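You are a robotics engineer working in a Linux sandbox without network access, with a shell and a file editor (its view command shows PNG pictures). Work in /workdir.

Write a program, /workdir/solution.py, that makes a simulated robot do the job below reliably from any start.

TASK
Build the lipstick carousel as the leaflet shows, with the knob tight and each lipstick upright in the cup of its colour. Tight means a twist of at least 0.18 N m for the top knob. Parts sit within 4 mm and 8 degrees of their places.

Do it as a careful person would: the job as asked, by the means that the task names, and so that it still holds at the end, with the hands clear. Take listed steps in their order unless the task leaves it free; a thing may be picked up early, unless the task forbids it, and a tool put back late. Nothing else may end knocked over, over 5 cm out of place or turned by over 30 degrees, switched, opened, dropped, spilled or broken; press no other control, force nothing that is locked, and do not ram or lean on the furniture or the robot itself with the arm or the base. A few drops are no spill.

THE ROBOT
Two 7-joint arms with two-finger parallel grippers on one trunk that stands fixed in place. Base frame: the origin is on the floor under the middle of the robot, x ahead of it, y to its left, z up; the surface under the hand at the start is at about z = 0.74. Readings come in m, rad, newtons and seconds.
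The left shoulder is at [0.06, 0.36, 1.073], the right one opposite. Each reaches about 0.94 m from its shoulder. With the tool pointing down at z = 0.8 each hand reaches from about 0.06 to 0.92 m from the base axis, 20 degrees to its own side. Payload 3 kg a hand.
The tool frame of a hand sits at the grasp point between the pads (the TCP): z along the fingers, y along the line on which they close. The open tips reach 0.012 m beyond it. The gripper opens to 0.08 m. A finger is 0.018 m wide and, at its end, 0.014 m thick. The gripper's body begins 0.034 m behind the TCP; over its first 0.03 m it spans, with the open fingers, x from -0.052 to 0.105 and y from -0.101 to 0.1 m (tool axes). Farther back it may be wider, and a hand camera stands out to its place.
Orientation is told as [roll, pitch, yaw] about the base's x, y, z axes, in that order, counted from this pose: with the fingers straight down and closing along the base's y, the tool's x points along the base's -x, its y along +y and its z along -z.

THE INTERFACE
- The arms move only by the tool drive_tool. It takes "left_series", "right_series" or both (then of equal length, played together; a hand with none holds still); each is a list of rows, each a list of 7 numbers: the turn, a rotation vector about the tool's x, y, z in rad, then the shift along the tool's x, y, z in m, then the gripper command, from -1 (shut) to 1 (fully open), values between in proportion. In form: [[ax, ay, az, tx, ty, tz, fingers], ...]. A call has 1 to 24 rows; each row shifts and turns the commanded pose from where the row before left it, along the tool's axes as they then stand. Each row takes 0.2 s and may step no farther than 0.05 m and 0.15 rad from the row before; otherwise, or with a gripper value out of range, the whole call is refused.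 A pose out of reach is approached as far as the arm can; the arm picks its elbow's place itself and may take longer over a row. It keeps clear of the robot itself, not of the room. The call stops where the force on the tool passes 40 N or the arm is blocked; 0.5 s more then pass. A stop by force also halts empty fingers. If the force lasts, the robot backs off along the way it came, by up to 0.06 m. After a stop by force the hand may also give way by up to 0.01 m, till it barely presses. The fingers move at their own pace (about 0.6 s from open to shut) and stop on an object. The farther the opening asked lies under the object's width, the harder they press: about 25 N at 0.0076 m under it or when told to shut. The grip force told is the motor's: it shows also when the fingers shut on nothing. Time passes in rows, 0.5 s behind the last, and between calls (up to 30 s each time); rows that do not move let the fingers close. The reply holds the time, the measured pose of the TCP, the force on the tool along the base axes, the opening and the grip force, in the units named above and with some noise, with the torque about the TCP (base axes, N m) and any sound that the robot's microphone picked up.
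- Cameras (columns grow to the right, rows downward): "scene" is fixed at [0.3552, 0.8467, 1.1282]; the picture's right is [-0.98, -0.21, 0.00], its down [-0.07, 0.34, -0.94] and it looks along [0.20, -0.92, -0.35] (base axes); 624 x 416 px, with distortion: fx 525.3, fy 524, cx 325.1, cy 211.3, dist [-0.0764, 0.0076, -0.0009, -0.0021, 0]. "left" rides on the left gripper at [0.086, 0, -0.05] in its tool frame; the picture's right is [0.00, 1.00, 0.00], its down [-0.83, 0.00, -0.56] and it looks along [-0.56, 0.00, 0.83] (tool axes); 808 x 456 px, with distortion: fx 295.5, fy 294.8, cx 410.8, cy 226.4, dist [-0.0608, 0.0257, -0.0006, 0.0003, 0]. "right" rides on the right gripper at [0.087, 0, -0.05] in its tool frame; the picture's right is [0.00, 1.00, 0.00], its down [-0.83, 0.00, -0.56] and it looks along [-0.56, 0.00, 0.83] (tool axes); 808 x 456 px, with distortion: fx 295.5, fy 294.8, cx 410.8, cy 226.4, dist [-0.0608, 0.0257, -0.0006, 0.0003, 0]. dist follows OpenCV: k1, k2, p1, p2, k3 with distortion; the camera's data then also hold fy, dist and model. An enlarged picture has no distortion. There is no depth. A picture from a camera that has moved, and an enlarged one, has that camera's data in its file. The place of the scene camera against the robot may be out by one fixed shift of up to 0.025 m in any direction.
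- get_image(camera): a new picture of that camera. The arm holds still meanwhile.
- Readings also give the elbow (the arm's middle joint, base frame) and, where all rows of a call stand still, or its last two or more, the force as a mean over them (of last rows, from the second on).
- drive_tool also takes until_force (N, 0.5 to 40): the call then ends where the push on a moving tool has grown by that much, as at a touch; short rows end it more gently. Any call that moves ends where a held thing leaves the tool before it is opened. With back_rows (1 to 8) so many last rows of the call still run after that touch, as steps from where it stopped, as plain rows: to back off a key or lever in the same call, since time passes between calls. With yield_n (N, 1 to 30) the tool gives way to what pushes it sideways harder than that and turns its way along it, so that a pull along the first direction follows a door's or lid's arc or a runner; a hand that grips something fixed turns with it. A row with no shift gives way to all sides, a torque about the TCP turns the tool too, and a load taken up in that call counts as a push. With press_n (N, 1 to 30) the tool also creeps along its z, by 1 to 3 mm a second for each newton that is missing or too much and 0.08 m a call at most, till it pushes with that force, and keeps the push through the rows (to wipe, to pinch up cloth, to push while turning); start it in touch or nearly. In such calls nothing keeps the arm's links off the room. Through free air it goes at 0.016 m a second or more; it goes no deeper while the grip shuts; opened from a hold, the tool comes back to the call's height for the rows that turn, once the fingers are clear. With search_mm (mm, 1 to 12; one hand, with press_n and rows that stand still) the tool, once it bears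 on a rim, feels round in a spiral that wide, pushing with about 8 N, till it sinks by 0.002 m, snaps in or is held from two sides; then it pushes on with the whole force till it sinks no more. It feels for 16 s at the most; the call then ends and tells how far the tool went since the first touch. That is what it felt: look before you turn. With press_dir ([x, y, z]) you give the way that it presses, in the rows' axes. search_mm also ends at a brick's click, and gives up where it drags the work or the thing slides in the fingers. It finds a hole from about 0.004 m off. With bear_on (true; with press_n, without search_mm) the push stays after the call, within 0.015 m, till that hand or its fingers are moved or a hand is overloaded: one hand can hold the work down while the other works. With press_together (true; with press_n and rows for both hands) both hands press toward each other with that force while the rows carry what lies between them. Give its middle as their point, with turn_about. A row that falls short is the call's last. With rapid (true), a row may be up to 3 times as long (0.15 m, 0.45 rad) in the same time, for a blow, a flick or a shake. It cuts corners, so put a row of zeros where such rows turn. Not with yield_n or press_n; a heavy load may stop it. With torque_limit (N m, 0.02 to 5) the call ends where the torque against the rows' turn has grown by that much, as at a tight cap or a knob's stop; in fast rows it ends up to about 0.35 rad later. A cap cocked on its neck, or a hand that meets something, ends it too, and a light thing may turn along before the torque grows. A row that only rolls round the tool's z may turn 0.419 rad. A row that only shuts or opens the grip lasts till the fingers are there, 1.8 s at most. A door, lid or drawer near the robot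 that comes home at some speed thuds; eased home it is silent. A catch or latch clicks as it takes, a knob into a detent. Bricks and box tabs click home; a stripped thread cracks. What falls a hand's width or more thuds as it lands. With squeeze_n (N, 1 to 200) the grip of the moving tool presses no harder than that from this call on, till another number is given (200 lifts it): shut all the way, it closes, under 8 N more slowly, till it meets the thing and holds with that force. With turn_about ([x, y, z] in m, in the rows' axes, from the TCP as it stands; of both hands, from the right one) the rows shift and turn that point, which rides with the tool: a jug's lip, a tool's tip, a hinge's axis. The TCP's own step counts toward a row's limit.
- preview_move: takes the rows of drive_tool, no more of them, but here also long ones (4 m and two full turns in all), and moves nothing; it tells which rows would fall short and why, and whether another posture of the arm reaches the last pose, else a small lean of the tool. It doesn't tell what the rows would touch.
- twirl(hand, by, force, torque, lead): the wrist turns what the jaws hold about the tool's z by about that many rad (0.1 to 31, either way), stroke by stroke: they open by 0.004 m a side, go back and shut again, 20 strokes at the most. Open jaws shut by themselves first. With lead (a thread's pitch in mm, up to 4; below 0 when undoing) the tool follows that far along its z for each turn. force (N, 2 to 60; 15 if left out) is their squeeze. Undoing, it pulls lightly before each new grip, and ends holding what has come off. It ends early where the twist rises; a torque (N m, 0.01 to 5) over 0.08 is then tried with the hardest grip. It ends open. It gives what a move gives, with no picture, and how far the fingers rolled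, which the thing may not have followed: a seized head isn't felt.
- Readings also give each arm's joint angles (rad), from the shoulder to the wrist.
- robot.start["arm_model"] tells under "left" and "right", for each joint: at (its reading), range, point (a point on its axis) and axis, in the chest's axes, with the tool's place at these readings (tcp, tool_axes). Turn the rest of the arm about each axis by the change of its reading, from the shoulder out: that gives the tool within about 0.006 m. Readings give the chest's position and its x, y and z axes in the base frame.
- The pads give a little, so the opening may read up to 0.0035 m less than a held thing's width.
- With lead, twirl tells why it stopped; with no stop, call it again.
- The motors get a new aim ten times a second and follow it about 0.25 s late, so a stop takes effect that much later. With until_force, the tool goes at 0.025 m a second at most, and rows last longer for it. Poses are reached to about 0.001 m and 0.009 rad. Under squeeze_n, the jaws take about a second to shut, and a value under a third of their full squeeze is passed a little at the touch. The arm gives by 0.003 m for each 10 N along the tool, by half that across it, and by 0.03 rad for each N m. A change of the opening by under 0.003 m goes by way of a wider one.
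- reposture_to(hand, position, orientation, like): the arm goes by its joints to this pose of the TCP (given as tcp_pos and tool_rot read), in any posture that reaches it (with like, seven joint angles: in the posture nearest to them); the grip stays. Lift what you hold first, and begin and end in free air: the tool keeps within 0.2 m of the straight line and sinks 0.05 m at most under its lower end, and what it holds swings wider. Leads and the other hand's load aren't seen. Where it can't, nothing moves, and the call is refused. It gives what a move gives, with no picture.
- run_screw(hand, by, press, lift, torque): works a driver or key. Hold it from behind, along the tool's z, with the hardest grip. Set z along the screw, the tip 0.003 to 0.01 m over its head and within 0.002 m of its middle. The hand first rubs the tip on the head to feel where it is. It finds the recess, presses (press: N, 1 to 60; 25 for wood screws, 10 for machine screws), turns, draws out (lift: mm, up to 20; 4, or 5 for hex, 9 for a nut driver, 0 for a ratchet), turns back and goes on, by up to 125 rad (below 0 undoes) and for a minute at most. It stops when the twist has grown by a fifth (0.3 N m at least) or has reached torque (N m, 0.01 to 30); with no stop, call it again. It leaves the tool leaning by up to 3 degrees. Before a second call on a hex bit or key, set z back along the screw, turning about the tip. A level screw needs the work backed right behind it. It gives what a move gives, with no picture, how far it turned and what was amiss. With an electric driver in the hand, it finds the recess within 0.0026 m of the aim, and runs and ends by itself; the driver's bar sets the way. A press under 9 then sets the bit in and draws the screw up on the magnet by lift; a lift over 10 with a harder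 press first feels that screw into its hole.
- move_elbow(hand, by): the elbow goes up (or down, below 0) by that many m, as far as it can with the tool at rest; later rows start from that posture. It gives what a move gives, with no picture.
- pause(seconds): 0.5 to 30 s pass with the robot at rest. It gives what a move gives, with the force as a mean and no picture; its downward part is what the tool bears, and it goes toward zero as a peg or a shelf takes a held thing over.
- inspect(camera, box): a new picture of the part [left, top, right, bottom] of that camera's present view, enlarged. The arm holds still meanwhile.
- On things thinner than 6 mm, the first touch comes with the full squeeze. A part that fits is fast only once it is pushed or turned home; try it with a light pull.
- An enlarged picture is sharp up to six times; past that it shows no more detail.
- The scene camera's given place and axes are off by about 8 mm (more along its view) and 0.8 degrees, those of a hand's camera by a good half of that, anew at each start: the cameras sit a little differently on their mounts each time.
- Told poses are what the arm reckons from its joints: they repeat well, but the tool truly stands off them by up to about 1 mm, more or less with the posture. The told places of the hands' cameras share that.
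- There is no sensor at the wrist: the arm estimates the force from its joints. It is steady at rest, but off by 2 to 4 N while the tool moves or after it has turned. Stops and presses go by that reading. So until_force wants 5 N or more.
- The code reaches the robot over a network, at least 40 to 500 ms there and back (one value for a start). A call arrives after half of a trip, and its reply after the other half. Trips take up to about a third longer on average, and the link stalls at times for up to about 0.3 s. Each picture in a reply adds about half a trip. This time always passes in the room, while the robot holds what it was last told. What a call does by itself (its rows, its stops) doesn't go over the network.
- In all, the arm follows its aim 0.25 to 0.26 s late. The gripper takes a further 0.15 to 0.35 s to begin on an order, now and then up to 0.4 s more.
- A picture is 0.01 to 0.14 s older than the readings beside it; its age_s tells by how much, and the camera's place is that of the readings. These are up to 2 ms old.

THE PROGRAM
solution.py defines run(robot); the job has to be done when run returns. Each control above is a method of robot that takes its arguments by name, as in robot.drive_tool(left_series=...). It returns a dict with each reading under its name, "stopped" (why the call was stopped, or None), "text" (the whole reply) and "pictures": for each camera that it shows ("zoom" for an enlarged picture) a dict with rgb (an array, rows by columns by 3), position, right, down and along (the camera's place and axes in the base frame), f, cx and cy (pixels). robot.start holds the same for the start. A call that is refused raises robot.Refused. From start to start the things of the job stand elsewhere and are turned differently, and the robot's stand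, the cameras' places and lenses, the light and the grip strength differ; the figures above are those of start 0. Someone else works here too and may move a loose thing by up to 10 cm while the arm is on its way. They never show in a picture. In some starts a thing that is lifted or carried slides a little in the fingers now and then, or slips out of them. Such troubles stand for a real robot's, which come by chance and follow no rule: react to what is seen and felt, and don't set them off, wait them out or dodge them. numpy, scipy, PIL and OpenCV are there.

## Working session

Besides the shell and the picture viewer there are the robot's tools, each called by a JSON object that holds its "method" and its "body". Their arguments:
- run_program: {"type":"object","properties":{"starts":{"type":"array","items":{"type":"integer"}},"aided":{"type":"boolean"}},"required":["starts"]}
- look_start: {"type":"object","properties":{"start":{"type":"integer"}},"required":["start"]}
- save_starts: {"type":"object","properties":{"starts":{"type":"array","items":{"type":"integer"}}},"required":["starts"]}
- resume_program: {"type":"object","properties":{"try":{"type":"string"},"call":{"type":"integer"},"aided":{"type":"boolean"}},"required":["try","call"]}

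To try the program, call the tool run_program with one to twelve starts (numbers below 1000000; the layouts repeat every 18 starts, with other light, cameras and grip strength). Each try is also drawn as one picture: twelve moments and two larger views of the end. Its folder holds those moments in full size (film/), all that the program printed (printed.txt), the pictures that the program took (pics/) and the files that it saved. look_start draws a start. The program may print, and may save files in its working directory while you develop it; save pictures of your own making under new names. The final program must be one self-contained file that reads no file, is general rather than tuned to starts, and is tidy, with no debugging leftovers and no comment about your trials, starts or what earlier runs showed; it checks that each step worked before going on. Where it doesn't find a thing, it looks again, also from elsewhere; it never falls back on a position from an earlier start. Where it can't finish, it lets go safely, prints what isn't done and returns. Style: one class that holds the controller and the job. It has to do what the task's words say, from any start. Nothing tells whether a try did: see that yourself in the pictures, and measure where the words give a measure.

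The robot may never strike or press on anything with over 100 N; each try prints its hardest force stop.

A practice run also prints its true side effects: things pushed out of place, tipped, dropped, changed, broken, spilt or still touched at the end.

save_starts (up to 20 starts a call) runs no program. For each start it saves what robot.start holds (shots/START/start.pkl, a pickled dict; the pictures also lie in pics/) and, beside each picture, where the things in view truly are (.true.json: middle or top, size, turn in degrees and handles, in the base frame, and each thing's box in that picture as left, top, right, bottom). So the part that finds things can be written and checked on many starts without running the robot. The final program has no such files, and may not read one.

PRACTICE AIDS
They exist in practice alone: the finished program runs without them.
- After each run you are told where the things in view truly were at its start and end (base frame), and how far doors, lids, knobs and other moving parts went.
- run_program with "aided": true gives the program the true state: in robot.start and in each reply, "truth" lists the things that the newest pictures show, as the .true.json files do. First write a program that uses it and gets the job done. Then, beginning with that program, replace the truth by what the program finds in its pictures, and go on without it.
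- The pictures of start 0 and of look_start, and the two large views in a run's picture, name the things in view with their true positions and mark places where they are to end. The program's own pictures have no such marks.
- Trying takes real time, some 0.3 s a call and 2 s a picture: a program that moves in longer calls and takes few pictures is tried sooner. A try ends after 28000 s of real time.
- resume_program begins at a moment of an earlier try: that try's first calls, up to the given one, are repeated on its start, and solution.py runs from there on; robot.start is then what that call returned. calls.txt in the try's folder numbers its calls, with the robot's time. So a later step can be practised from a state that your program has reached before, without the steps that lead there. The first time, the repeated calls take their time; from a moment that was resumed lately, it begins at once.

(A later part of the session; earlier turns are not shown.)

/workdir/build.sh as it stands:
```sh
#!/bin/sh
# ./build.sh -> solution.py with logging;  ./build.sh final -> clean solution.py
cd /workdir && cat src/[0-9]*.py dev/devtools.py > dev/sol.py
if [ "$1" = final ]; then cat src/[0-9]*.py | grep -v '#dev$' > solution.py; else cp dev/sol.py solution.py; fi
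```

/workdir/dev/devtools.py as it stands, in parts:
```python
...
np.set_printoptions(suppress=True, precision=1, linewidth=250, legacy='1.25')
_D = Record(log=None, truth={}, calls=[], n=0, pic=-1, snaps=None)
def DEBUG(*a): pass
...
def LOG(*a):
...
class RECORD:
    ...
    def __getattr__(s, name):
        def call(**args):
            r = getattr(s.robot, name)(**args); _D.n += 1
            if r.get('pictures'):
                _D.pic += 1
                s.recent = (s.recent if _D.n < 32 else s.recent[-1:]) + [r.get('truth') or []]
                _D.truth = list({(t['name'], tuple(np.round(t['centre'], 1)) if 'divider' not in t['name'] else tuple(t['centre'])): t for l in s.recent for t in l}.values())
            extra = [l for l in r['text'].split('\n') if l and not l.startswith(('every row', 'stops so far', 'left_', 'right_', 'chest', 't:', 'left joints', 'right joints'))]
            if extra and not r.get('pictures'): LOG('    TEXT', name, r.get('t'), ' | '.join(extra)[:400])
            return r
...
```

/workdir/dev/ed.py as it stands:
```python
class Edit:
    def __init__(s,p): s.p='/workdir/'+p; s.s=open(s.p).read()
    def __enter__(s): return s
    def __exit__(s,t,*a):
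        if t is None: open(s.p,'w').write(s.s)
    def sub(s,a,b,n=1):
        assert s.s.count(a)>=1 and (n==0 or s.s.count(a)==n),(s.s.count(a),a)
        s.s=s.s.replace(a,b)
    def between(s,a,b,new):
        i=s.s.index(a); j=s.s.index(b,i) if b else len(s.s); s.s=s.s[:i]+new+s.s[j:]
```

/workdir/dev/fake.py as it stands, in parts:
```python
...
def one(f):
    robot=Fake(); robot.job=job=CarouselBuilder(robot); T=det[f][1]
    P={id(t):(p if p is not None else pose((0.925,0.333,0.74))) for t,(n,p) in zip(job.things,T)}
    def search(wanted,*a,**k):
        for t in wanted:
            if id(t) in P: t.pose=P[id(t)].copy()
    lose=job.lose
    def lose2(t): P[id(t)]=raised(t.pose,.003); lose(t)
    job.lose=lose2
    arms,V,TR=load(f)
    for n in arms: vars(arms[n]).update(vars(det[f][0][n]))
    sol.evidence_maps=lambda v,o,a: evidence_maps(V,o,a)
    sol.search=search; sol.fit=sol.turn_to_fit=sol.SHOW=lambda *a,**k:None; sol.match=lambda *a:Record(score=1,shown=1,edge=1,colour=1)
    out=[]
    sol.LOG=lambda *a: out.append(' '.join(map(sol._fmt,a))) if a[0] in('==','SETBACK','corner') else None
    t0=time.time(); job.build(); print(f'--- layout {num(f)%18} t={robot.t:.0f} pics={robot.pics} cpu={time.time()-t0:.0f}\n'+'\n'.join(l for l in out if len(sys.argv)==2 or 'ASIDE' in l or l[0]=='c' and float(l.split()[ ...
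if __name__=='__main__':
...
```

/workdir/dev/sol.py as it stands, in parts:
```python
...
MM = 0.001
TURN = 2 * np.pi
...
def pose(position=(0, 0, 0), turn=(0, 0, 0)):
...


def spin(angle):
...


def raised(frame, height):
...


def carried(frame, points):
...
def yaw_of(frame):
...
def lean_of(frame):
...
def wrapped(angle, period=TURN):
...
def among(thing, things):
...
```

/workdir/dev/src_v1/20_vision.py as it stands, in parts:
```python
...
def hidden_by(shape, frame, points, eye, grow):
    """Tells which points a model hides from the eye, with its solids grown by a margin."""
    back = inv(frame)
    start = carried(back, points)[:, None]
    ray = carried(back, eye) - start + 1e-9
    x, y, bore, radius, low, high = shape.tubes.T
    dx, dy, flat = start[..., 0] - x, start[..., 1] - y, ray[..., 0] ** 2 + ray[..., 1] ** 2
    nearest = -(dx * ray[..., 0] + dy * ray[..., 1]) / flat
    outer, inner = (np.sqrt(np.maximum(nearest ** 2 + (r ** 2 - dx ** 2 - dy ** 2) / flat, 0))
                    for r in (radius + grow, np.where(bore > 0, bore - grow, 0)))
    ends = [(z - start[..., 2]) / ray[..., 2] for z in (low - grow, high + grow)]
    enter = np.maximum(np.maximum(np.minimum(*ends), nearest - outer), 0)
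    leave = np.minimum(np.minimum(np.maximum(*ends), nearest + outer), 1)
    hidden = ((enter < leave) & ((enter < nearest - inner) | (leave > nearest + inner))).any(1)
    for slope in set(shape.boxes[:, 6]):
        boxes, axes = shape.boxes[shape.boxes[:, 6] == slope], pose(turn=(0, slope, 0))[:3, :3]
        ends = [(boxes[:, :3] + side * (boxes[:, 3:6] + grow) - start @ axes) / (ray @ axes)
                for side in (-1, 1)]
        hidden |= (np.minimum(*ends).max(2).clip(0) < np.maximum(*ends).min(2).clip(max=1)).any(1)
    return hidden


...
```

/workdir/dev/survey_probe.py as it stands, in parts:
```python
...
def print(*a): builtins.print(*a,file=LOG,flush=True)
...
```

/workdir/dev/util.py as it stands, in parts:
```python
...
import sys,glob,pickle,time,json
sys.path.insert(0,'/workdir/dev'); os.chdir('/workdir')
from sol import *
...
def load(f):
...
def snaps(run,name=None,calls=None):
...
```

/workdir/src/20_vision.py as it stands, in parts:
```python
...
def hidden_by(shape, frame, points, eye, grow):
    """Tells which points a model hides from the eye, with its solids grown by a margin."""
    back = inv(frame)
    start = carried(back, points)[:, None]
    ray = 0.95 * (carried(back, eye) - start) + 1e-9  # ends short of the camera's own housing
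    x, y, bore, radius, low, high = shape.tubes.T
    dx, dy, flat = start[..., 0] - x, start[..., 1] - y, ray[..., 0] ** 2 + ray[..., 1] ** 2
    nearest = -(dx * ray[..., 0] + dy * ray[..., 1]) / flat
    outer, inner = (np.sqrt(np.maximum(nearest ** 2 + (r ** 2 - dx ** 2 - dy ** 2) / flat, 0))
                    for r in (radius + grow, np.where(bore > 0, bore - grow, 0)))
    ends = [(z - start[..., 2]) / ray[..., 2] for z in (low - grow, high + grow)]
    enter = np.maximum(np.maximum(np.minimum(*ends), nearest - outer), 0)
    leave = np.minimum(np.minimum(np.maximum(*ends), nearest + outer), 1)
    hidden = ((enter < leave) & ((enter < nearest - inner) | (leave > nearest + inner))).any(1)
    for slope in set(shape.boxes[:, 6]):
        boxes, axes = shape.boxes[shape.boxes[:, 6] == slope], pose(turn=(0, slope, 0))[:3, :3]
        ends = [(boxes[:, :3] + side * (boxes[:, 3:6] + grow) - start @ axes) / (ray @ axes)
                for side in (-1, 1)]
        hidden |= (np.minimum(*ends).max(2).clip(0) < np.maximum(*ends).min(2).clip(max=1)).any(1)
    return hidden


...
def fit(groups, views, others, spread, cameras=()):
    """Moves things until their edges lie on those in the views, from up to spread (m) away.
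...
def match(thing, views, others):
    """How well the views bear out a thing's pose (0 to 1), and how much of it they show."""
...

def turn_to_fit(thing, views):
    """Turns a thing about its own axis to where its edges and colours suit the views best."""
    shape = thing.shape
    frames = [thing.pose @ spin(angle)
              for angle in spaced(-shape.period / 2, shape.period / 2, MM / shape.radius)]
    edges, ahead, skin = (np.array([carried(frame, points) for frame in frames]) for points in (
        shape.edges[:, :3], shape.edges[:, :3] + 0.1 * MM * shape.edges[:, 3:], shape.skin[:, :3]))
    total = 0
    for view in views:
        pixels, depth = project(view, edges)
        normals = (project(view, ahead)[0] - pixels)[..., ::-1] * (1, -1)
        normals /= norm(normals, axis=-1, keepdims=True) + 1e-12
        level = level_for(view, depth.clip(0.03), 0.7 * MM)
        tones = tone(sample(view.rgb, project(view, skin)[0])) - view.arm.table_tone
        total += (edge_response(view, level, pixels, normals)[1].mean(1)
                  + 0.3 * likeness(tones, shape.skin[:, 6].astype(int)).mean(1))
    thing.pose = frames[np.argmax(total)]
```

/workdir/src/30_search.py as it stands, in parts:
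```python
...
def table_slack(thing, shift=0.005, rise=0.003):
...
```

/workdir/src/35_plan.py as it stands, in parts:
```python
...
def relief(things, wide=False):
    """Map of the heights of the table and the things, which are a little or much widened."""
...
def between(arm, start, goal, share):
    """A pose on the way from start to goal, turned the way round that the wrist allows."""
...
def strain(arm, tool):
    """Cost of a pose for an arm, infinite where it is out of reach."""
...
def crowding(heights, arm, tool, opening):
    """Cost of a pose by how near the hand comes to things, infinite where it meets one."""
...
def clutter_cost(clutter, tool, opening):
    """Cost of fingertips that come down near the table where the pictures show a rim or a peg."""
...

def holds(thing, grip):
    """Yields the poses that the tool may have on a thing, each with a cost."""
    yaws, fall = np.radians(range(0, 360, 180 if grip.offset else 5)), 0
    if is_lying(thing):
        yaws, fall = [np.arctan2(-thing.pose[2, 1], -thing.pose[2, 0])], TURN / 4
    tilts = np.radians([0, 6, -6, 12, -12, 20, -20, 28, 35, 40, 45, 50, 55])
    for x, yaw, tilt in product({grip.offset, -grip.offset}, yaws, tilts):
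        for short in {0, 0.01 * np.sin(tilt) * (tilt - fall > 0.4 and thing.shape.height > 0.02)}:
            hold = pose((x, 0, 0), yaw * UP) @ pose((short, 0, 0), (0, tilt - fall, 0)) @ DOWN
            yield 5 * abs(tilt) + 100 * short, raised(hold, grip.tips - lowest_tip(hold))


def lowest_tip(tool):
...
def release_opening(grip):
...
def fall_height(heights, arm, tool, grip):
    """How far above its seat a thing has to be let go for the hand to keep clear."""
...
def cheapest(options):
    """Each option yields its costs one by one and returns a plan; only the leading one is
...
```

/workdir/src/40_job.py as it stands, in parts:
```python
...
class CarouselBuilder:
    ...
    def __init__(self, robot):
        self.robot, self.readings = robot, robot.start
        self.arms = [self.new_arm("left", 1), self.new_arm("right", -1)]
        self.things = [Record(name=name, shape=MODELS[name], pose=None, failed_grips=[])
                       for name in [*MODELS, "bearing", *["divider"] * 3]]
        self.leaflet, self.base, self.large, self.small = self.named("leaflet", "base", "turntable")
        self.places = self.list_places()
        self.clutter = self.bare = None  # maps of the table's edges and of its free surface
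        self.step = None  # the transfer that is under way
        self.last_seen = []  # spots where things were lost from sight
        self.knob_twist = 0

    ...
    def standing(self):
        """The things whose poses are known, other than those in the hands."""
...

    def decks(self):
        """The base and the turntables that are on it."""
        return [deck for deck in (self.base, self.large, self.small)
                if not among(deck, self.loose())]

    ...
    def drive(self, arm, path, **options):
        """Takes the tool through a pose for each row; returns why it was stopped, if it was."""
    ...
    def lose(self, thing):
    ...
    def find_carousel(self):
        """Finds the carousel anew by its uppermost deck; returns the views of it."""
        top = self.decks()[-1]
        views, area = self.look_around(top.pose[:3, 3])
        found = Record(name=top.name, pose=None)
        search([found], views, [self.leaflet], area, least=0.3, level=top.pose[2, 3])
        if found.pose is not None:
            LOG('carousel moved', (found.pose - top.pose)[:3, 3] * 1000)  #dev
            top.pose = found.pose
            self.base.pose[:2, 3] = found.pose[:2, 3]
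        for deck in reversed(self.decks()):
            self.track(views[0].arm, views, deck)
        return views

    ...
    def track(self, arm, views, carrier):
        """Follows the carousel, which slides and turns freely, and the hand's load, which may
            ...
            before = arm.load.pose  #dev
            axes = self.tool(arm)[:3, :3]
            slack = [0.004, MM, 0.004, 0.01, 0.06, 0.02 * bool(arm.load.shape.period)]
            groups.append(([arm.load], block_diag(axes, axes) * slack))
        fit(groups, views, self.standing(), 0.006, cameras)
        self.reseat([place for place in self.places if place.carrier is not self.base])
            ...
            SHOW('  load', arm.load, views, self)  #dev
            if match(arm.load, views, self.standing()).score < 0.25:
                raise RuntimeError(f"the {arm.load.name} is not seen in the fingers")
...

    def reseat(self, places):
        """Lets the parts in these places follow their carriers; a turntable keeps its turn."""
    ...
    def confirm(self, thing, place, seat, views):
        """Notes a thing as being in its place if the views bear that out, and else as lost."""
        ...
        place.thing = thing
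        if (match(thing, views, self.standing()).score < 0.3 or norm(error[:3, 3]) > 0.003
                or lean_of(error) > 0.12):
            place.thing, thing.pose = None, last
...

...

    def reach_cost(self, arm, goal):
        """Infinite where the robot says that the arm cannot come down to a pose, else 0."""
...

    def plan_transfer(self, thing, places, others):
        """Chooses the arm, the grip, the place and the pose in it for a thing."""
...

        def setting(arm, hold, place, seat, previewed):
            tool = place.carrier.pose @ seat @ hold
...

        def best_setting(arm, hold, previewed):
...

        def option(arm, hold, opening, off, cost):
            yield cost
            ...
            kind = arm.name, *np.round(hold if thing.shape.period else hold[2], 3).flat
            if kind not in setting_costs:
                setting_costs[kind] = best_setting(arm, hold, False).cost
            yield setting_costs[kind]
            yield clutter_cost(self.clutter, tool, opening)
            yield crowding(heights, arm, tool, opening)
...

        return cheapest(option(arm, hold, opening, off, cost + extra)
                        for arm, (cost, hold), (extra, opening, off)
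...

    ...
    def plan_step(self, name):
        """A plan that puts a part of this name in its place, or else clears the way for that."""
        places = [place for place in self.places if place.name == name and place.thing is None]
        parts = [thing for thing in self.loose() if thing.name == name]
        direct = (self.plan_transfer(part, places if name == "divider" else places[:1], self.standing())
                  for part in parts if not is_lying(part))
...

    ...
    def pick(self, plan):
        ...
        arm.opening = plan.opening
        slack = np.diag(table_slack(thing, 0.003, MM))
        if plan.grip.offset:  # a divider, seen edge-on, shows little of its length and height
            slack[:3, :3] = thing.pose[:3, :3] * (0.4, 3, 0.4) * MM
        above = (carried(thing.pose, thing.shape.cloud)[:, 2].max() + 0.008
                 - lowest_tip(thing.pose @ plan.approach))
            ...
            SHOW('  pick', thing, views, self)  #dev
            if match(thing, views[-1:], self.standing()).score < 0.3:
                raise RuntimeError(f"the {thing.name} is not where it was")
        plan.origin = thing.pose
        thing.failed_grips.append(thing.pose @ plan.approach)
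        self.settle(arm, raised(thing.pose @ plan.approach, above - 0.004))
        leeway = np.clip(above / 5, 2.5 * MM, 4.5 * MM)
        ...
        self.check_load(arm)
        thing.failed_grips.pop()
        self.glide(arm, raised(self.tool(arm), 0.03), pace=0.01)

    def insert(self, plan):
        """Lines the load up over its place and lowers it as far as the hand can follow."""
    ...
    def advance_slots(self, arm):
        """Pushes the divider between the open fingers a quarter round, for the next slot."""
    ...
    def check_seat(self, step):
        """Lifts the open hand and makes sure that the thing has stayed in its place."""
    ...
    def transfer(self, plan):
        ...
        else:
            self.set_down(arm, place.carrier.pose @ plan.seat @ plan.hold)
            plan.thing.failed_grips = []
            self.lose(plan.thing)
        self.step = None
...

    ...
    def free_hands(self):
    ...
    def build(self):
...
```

```bash
cd /workdir && cat > /tmp/e.py <<'EOF'
import sys; sys.path.insert(0,'/workdir/dev')
from ed import Edit
with Edit('src/20_vision.py') as e:
    e.sub("    ray = 0.95 * (carried(back, eye) - start) + 1e-9  # ends short of the camera's own housing\n",
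"""    ray = carried(back, eye) - start + 1e-9
    ray *= 1 - 0.035 / norm(ray, axis=2, keepdims=True)  # ends short of the camera's own housing
""")
    e.sub('''def turn_to_fit(''','''def is_seen(thing, views, others):
    result = match(thing, views, others)
    return result.edge > 0.37 and result.colour > 0.15


def turn_to_fit(''')
with Edit('src/35_plan.py') as e:
    e.sub('''def holds(''','''def repeat_cost(thing, tool):
    """Cost of a pose that is like those in which the hand has failed with a thing."""
    cosines = [(tool * failed).sum(0) for failed in thing.failures
               if norm((tool - failed)[:2, 3]) < 0.03]
    return sum(max(x, 0) ** 8 + 2 * y ** 8 for x, y, *_ in cosines)


def holds(''')
with Edit('src/40_job.py') as e:
    e.sub("failed_grips=[])","failures=[])")
    e.between("    def reach_cost(","    def plan_transfer(","")
    e.between("        def setting(arm, hold, place, seat, previewed):","        return cheapest(option(",'''        def setting(arm, hold, place, seat):
            tool = place.carrier.pose @ seat @ hold
            # With its camera on its own side, a hand leaves the other hand a second view.
            yield 0.4 * abs(wrapped(yaw_of(tool) - 2.2 * arm.side))
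            yield strain(arm, tool) + repeat_cost(thing, tool)
            fall = fall_height(heights, arm, tool, grip)
            yield (np.inf if fall > place.slide else 3 + 5 * fall if fall
                   else crowding(heights, arm, tool, release_opening(grip)))
            return dict(place=place, seat=seat)

        def option(arm, hold, opening, off, cost):
            yield cost
            tool = thing.pose @ hold @ off
            tool = raised(tool, max(floor - lowest_tip(tool), 0))
            yield 6 * max(arm.side * (places[0].carrier.pose - tool)[1, 3], 0)
            yield strain(arm, tool) + repeat_cost(thing, tool)
            kind = arm.name, *np.round(hold if thing.shape.period else hold[2], 3).flat
            if kind not in settings:
                settings[kind] = cheapest(setting(arm, hold, place, seat)
                                          for place in places for seat in place.seats)
            yield settings[kind].cost
            yield clutter_cost(self.clutter, tool, opening)
            yield crowding(heights, arm, tool, opening)
            best = cheapest(setting(arm, hold, place, seat) for place, seat in seats)
            yield best.cost - settings[kind].cost
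            return dict(thing=thing, grip=grip, arm=arm, hold=hold, opening=opening,
                        approach=inv(thing.pose) @ tool, place=best.place, seat=best.seat)

''')
    e.sub('''            if kind not in settings:
                settings[kind] = cheapest(setting(arm, hold, place, seat)
                                          for place in places for seat in place.seats)
            yield settings[kind].cost
''','''            if kind not in setting_costs:
                setting_costs[kind] = best_setting(arm, hold).cost
            yield setting_costs[kind]
''')
    e.sub('''            best = cheapest(setting(arm, hold, place, seat) for place, seat in seats)
            yield best.cost - settings[kind].cost
''','''            best = best_setting(arm, hold)
            yield best.cost - setting_costs[kind]
''')
    e.sub('''        def option(arm,''','''        def best_setting(arm, hold):
            return cheapest(setting(arm, hold, place, seat)
                            for place in places for seat in place.seats)

        def option(arm,''')
    e.sub("        thing.failed_grips.append(thing.pose @ plan.approach)\n","")
    e.sub("        thing.failed_grips.pop()\n","")
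    e.sub("            plan.thing.failed_grips = []\n","")
    e.sub("            slack[:3, :3] = thing.pose[:3, :3] * (0.4, 3, 0.4) * MM\n","            slack = slack_along(thing.pose, [0.4 * MM, 3 * MM, 0.4 * MM, 0.04, 0, 0.1])\n")
    e.sub("slack = np.diag(table_slack(thing, 0.003, MM))","slack = table_slack(thing, 0.003, MM)")
    e.sub("if match(thing, views[-1:], self.standing()).score < 0.3:","if not is_seen(thing, views[-1:], self.standing()):")
    e.sub('''        if (match(thing, views, self.standing()).score < 0.3 or norm(error[:3, 3]) > 0.003
                or lean_of(error) > 0.12):''','''        if not (is_seen(thing, views, self.standing()) and norm(error[:3, 3]) < 0.003
                and lean_of(error) < 0.12):''')
    e.sub("if match(arm.load, views, self.standing()).score < 0.25:","if not is_seen(arm.load, views, self.standing()):")
    e.sub('''            axes = self.tool(arm)[:3, :3]
            slack = [0.004, MM, 0.004, 0.01, 0.06, 0.02 * bool(arm.load.shape.period)]
            groups.append(([arm.load], block_diag(axes, axes) * slack))
''','''            axes = self.tool(arm)[:3, :3]  #dev
            slack = [0.004, MM, 0.004, 0.01, 0.06, 0.02 * bool(arm.load.shape.period)]
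            groups.append(([arm.load], slack_along(self.tool(arm), slack)))
            fit(groups[-1:], views, self.standing(), 0.016)
''')
    e.between('''        if found.pose is not None:
            LOG('carousel moved\'''','''        for deck in reversed''','''        if found.pose is not None:
            LOG('carousel moved', (found.pose - top.pose)[:3, 3] * 1000)  #dev
            top.pose = self.nearest_twin(top, found.pose, views)
            self.base.pose[:2, 3] = found.pose[:2, 3]
''')
    e.sub('''    def watch(self''','''    def nearest_twin(self, deck, frame, views):
        """Of the poses in which a deck looks as in this one, that which its parts bear out."""
        seats = [(place.thing.shape, place.seats[0]) for place in self.places
                 if place.carrier is deck and place.thing is not None]

        def merit(twin):
            parts = [Record(shape=shape, pose=twin @ seat) for shape, seat in seats]
            return (sum(is_seen(part, views, [deck]) for part in parts),
                    -abs(yaw_of(inv(deck.pose) @ twin)))

        angles = np.arange(0, TURN, deck.shape.period or TURN)
        return max((frame @ spin(angle) for angle in angles), key=merit)

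    def watch(self''')
    e.between("    def advance_slots(","    def check_seat(",'''    def advance_slots(self, step):
        """Pushes the divider between the open fingers a quarter round, where that brings a free
        slot nearer to the hand's side and the way is clear.
        """
        arm, post, start = step.arm, pose(self.base.pose[:3, 3]), self.tool(step.arm)
        heights = relief([self.leaflet, *(part for part in self.loose() if part is not step.thing)])
        slots = np.array([yaw_of(self.large.pose @ place.seats[0]) for place in self.places
                          if place.name == "divider" and not place.thing and place is not step.place])

        def swing(angle):
            return [post @ spin(angle * (1 - np.cos(phase)) / 2) @ inv(post) @ start
                    for phase in np.linspace(0, np.pi, 21)[1:]]

        clear = [angle for angle in (-TURN / 4, TURN / 4) if all(
            strain(arm, tool) + crowding(heights, arm, tool, arm.opening) < 3 for tool in swing(angle))]
        angle = max([0, *clear], key=lambda angle: np.cos(slots + angle - 2.5 * arm.side)
                    .max(initial=-1) - 0.01 * abs(angle))
        LOG('  swing', angle, clear)  #dev
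        if angle:
            self.drive(arm, swing(angle))
            self.large.pose = self.large.pose @ spin(yaw_of(self.tool(arm) @ inv(start)))
            self.reseat(self.places)

''')
    e.sub('''            if sum(thing.name == "divider" == place.name for thing in self.loose()) > 1:
                self.advance_slots(arm)
''','''            if place.name == "divider":
                self.advance_slots(plan)
''')
    e.between("        self.free_hands()\n        views, step = self.find_carousel(), self.step","    def build(",'''        step = self.step
        if step is not None:
            step.thing.failures.append(self.tool(step.arm))
        self.free_hands()
        views, self.step = self.find_carousel(), None
        if step is not None and among(step.place, self.places):
            self.confirm(step.thing, step.place, step.seat, views)
        elif step is not None:
            self.lose(step.thing)

''')
    e.sub('''        self.last_seen = []
        if missing:
''','''        self.last_seen = []
        if self.missing():
''')
    e.sub('''", ".join(missing))''','''", ".join(self.missing()))''')
    e.sub('''            missing = [thing.name for thing in self.things if thing.pose is None]
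            if not missing or not''','''            if not self.missing() or not''')
    e.sub('''    def loose(self):''','''    def missing(self):
        return [thing.name for thing in self.things if thing.pose is None]

    def loose(self):''')
with Edit('src/30_search.py') as e:
    e.sub('''def search(''','''def slack_along(frame, slack):
    """A slack that is given along the axes of a frame, in the form that fit takes."""
    return block_diag(frame[:3, :3], frame[:3, :3]) * slack


def search(''')
with Edit('dev/devtools.py') as e:
    e.sub("_D.n += 1\n","_D.n += 1\n            if _D.n > 1100 or _time.time() - _D.t0 > 4200: raise SystemExit('watchdog')\n")
    e.sub("snaps=None)","snaps=None, t0=_time.time())")
EOF
python /tmp/e.py; ./build.sh; cat > dev/t5.py <<'EOF'
"replays the track snapshots that have a load; prints large errors"
from util import *
import io
def one(run):
    out=[]
    try:
      for n,nm,job,(arm,views,carrier) in snaps(run,'track'):
        if arm.load is None: continue
        sol._D.log=io.StringIO()
        try: job.track(arm,views,carrier)
        except RuntimeError as e: out.append(f'{run} {n} FAIL {e}')
        l=[x for x in sol._D.log.getvalue().split('\n') if ' load ' in x or 'in hand' in x]
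        old=[x for x in open(f'runs/{run}/log.txt') if x.startswith(f'{n}   load ')]
        p=lambda s,k: np.array(s.split('[')[k].split(']')[0].split(),float)
        if norm(p(l[1],1)-p(old[0],1))>0.0007: out.append(f'{run} {l[1][:130]}\n          was {old[0][:130].strip()}')
    except Exception as e: out.append(f'{run} {e!r}')
    print(run,'\n'.join(out),flush=True)
from multiprocessing import Pool
Pool(2).map(one,sys.argv[1:],1)
EOF
cd dev; timeout 500 python t5.py 023_start{4,42,46,48,44,5,11}
```

```text
023_start42 
023_start4 023_start4 119   load divider [0.5447 0.0266 0.8278] 135.2 lean 4 0.61/0.50/0.32 0.76/0.74/0.62 err [-0.443 -2.243  0.746] tilt 4 yaw 0.2
          was 119   load divider [0.5446 0.0280 0.8283] 135.2 lean 4 0.00/0.50/0.00 0.75/0.74/0.63 err [-0.5 -0.9  1.3] tilt 4 yaw 0.2
023_start4 122   load divider [0.5428 0.0262 0.8301] 135.2  0.64/0.50/0.32 0.74/0.81/0.62 err [-0.222 -1.627  0.09 ] tilt 0 yaw 0.2
          was 122   load divider [0.5432 0.0273 0.8306] 136.0  0.01/0.50/0.01 0.74/0.81/0.63 err [ 0.1 -0.5  0.6] tilt 0 yaw 1.0
023_start4 145   load divider [0.4738 0.0306 0.8311] 40.7  0.55/0.50/0.30 0.60/0.84/0.60 err [-0.027 -1.477  0.074] tilt 1 yaw -0.3
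          was 145   load divider [0.4738 0.0297 0.8308] 40.8  0.00/0.50/0.00 0.62/0.82/0.58 err [-0.  -2.3 -0.2] tilt 1 yaw -0.2
023_start4 167   load divider [0.4726 0.0322 0.8323] 37.3  0.50/0.50/0.30 0.53/0.87/0.59 err [-0.409 -0.796  0.252] tilt 0 yaw -0.7
          was 167   load divider [0.4726 0.0315 0.8319] 37.4  0.00/0.50/0.00 0.53/0.86/0.59 err [-0.4 -1.5 -0.1] tilt 0 yaw -0.6
023_start4 191   load divider [0.4845 0.1020 0.8304] -55.6 lean 4 0.76/0.50/0.38 0.71/0.82/0.43 err [ 1.147 -0.187  1.332] tilt 4 yaw 1.4
          was 191   load divider [0.4845 0.1001 0.8295] -55.4 lean 3 0.00/0.50/0.00 0.69/0.82/0.41 err [ 1.  -1.9  0.4] tilt 4 yaw 1.6
023_start48 
023_start44 023_start44 290   load divider [0.5842 -0.0335 0.8297] 91.1  0.67/0.50/0.53 0.20/0.50/0.17 err [-1.004  0.738 -0.301] tilt 0 yaw 0.1
          was 290   load divider [0.5840 -0.0366 0.8312] 91.2  0.00/0.50/0.00 0.57/0.50/0.13 err [-1.  -2.7  1.2] tilt 0 yaw 0.2
023_start46 023_start46 164   load divider [0.6450 -0.0738 0.8366] 86.4  0.58/0.50/0.35 0.00/0.50/0.00 err [-1.029 -7.697 15.632] tilt 4 yaw -0.6
          was 164   load divider [0.6447 -0.0710 0.8343] 87.7  0.62/0.50/0.39 0.00/0.50/0.00 err [-1.4 -5.  13.3] tilt 4 yaw 0.7
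023_start46 167   load divider [0.6446 -0.0699 0.8321] 85.1  0.62/0.50/0.35 0.00/0.50/0.00 err [-1.524 -8.992 15.106] tilt 4 yaw -0.9
          was 167   load divider [0.6443 -0.0687 0.8315] 85.8  0.62/0.50/0.41 0.00/0.50/0.00 err [-1.8 -7.8 14.5] tilt 4 yaw -0.2
023_start46 175   load divider [0.6449 -0.0602 0.8322] 86.3  0.62/0.50/0.32 0.00/0.50/0.00 err [-0.874 -2.702 16.214] tilt 4 yaw -0.7
          was 175   load divider [0.6448 -0.0611 0.8313] 86.4  0.59/0.50/0.33 0.00/0.50/0.00 err [-1.  -3.9 15.3] tilt 4 yaw -0.6
023_start46 180   load divider [0.6449 -0.0635 0.8344] 85.8  0.64/0.50/0.34 0.00/0.50/0.00 err [-0.822 -8.143 18.435] tilt 2 yaw -1.2
          was 180   load divider [0.6451 -0.0626 0.8326] 85.6  0.68/0.50/0.33 0.00/0.50/0.00 err [-0.7 -7.5 16.6] tilt 2 yaw -1.4
023_start46 188   load divider [0.6439 -0.0605 0.8343] 86.1 lean 2 0.61/0.50/0.33 0.00/0.50/0.00 err [-0.946 -7.873 20.323] tilt 2 yaw -0.9
          was 188   load divider [0.6439 -0.0600 0.8324] 86.2  0.63/0.50/0.33 0.00/0.50/0.00 err [-1.  -7.7 18.4] tilt 2 yaw -0.8
023_start46 194   load divider [0.6441 -0.0527 0.8342] 86.5 lean 2 0.54/0.50/0.32 0.21/0.50/0.02 err [-0.942 -5.822 21.216] tilt 1 yaw -1.5
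          was 194   load divider [0.6441 -0.0531 0.8321] 86.5  0.63/0.50/0.33 0.16/0.50/0.02 err [-1.  -6.7 19.1] tilt 1 yaw -1.5
023_start46 202   load divider [0.6433 -0.0472 0.8351] 86.3 lean 2 0.51/0.50/0.30 0.09/0.50/0.05 err [-0.639 -5.411 23.106] tilt 1 yaw -0.7
          was 202   load divider [0.6432 -0.0478 0.8326] 86.3  0.54/0.50/0.32 0.06/0.50/0.04 err [-0.8 -6.3 20.6] tilt 1 yaw -0.7
023_start46 302   load divider [0.6435 -0.0421 0.8268] 84.1 lean 2 0.77/0.50/0.46 0.69/0.50/0.08 err [-1.239 -5.491 -1.259] tilt 0 yaw 1.1
          was 302   load divider [0.6438 -0.0392 0.8274] 83.8 lean 2 0.67/0.50/0.45 0.69/0.50/0.08 err [-1.  -2.5 -0.6] tilt 0 yaw 0.8
023_start46 308   load divider [0.6415 -0.0413 0.8284] 83.3 lean 3 0.73/0.50/0.48 0.74/0.50/0.13 err [-1.362 -2.379 -1.591] tilt 2 yaw 1.3
          was 308   load divider [0.6416 -0.0399 0.8289] 83.2 lean 2 0.68/0.50/0.47 0.75/0.50/0.14 err [-1.3 -1.2 -1.1] tilt 2 yaw 1.2
023_start46 326   load divider [0.6418 -0.0398 0.8257] 83.2 lean 4 0.76/0.50/0.45 0.70/0.50/0.14 err [-1.148 -2.14  -5.369] tilt 4 yaw 1.2
          was 326   load divider [0.6419 -0.0389 0.8299] 83.1  0.74/0.50/0.47 0.75/0.50/0.14 err [-1.2 -2.9 -1.1] tilt 4 yaw 1.1
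023_start46 334   load divider [0.6425 -0.0400 0.8279] 83.2 lean 2 0.78/0.50/0.48 0.69/0.50/0.12 err [-0.426 -3.239 -2.067] tilt 3 yaw 1.2
          was 334   load divider [0.6424 -0.0408 0.8284] 83.3  0.75/0.50/0.49 0.71/0.50/0.12 err [-0.6 -4.5 -1.6] tilt 3 yaw 1.3
023_start46 340   load divider [0.6425 -0.0388 0.8291] 83.2  0.73/0.50/0.52 0.71/0.50/0.12 err [-0.451 -3.739 -1.922] tilt 4 yaw 1.2
          was 340   load divider [0.6425 -0.0391 0.8268] 83.3 lean 3 0.80/0.50/0.47 0.70/0.50/0.12 err [-0.5 -3.2 -4.2] tilt 4 yaw 1.3
023_start5 023_start5 50   load bearing [0.6615 0.0343 0.9233]   0.64/0.72/0.59 0.75/0.68/0.48 err [1.438 0.288 0.835] tilt 0
          was 50   load bearing [0.6616 0.0349 0.9226]   0.00/0.50/0.00 0.76/0.68/0.47 err [1.6 0.9 0.1] tilt 0
023_start5 274   load bearing [0.6621 0.0342 0.9224]   0.60/0.74/0.59 0.77/0.60/0.48 err [1.16  0.163 0.928] tilt 0
          was 274   load bearing [0.6622 0.0351 0.9222]   0.00/0.50/0.00 0.77/0.60/0.47 err [1.2 1.1 0.7] tilt 0
023_start11 
```

```bash
cd /workdir && cat > /tmp/e.py <<'EOF'
import sys; sys.path.insert(0,'/workdir/dev')
from ed import Edit
with Edit('src/40_job.py') as e:
    e.between("    def advance_slots(","    def check_seat(",'''    def advance_slots(self, step):
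        """Pushes the divider between the open fingers round the post, if the way is clear, to
        bring a free slot to where the hand reaches it and the other hand sees it well.
        """
        arm, post, start = step.arm, pose(self.base.pose[:3, 3]), self.tool(step.arm)
        heights = relief([self.leaflet, *(part for part in self.loose() if part is not step.thing)])
        angles = [wrapped(3 / 8 * TURN * arm.side - yaw_of(self.large.pose @ place.seats[0]))
                  for place in self.free_places("divider") if place is not step.place]
        for angle in sorted(angles, key=abs):
            if not 0.25 < abs(angle) < 2.4:
                return
            swing = [post @ spin(angle * (1 - np.cos(phase)) / 2) @ inv(post) @ start
                     for phase in np.linspace(0, np.pi, int(4 + 11 * abs(angle)))[1:]]
            LOG('  swing', angle, max(strain(arm, tool) + crowding(heights, arm, tool, 0) for tool in swing))  #dev
            if all(strain(arm, tool) + crowding(heights, arm, tool, 0) < 2.5 for tool in swing):
                self.drive(arm, swing)
                self.large.pose = self.large.pose @ spin(yaw_of(self.tool(arm) @ inv(start)))
                self.reseat(self.places)
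                return

''')
    e.sub('''        places = [place for place in self.places if place.name == name and place.thing is None]
''','''        places = self.free_places(name)[:4 if name == "divider" else 1]
''')
    e.sub('''self.plan_transfer(part, places if name == "divider" else places[:1], self.standing())''','''self.plan_transfer(part, places, self.standing())''')
    e.sub('''    def decks(self):''','''    def free_places(self, name):
        return [place for place in self.places if place.name == name and place.thing is None]

    def decks(self):''')
with Edit('dev/fake.py') as e:
    e.sub("a[0] in('==','SETBACK','corner')","a[0] in('==','SETBACK','corner','  swing')")
    e.sub("or 'SETB' in l","or 'SETB' in l or 'swing' in l")
EOF
python /tmp/e.py; ./build.sh; cd dev; timeout 300 python fake.py 10 15 17 5
```

```text
The carousel is built; the knob took a twist of 0.30 N m.
--- layout 10 t=572 pics=121 cpu=16
  swing -1.571 0.2239
  swing -1.571 0.2196
  swing -1.571 0.2239
The carousel is built; the knob took a twist of 0.30 N m.
--- layout 5 t=582 pics=121 cpu=23
  swing -1.571 0.2246
  swing -1.571 0.2286
  swing -1.571 0.2246
== sleeve 231.1 left 10.8 0.0376 (0.7112 -2.464) [ 55.   0. 130.] 
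The carousel is built; the knob took a twist of 0.30 N m.
--- layout 15 t=586 pics=121 cpu=19
  swing -1.571 0.114
The carousel is built; the knob took a twist of 0.30 N m.
--- layout 17 t=574 pics=121 cpu=20
  swing -1.571 0.2231
  swing -1.571 0.2271
  swing -1.571 0.2231
```

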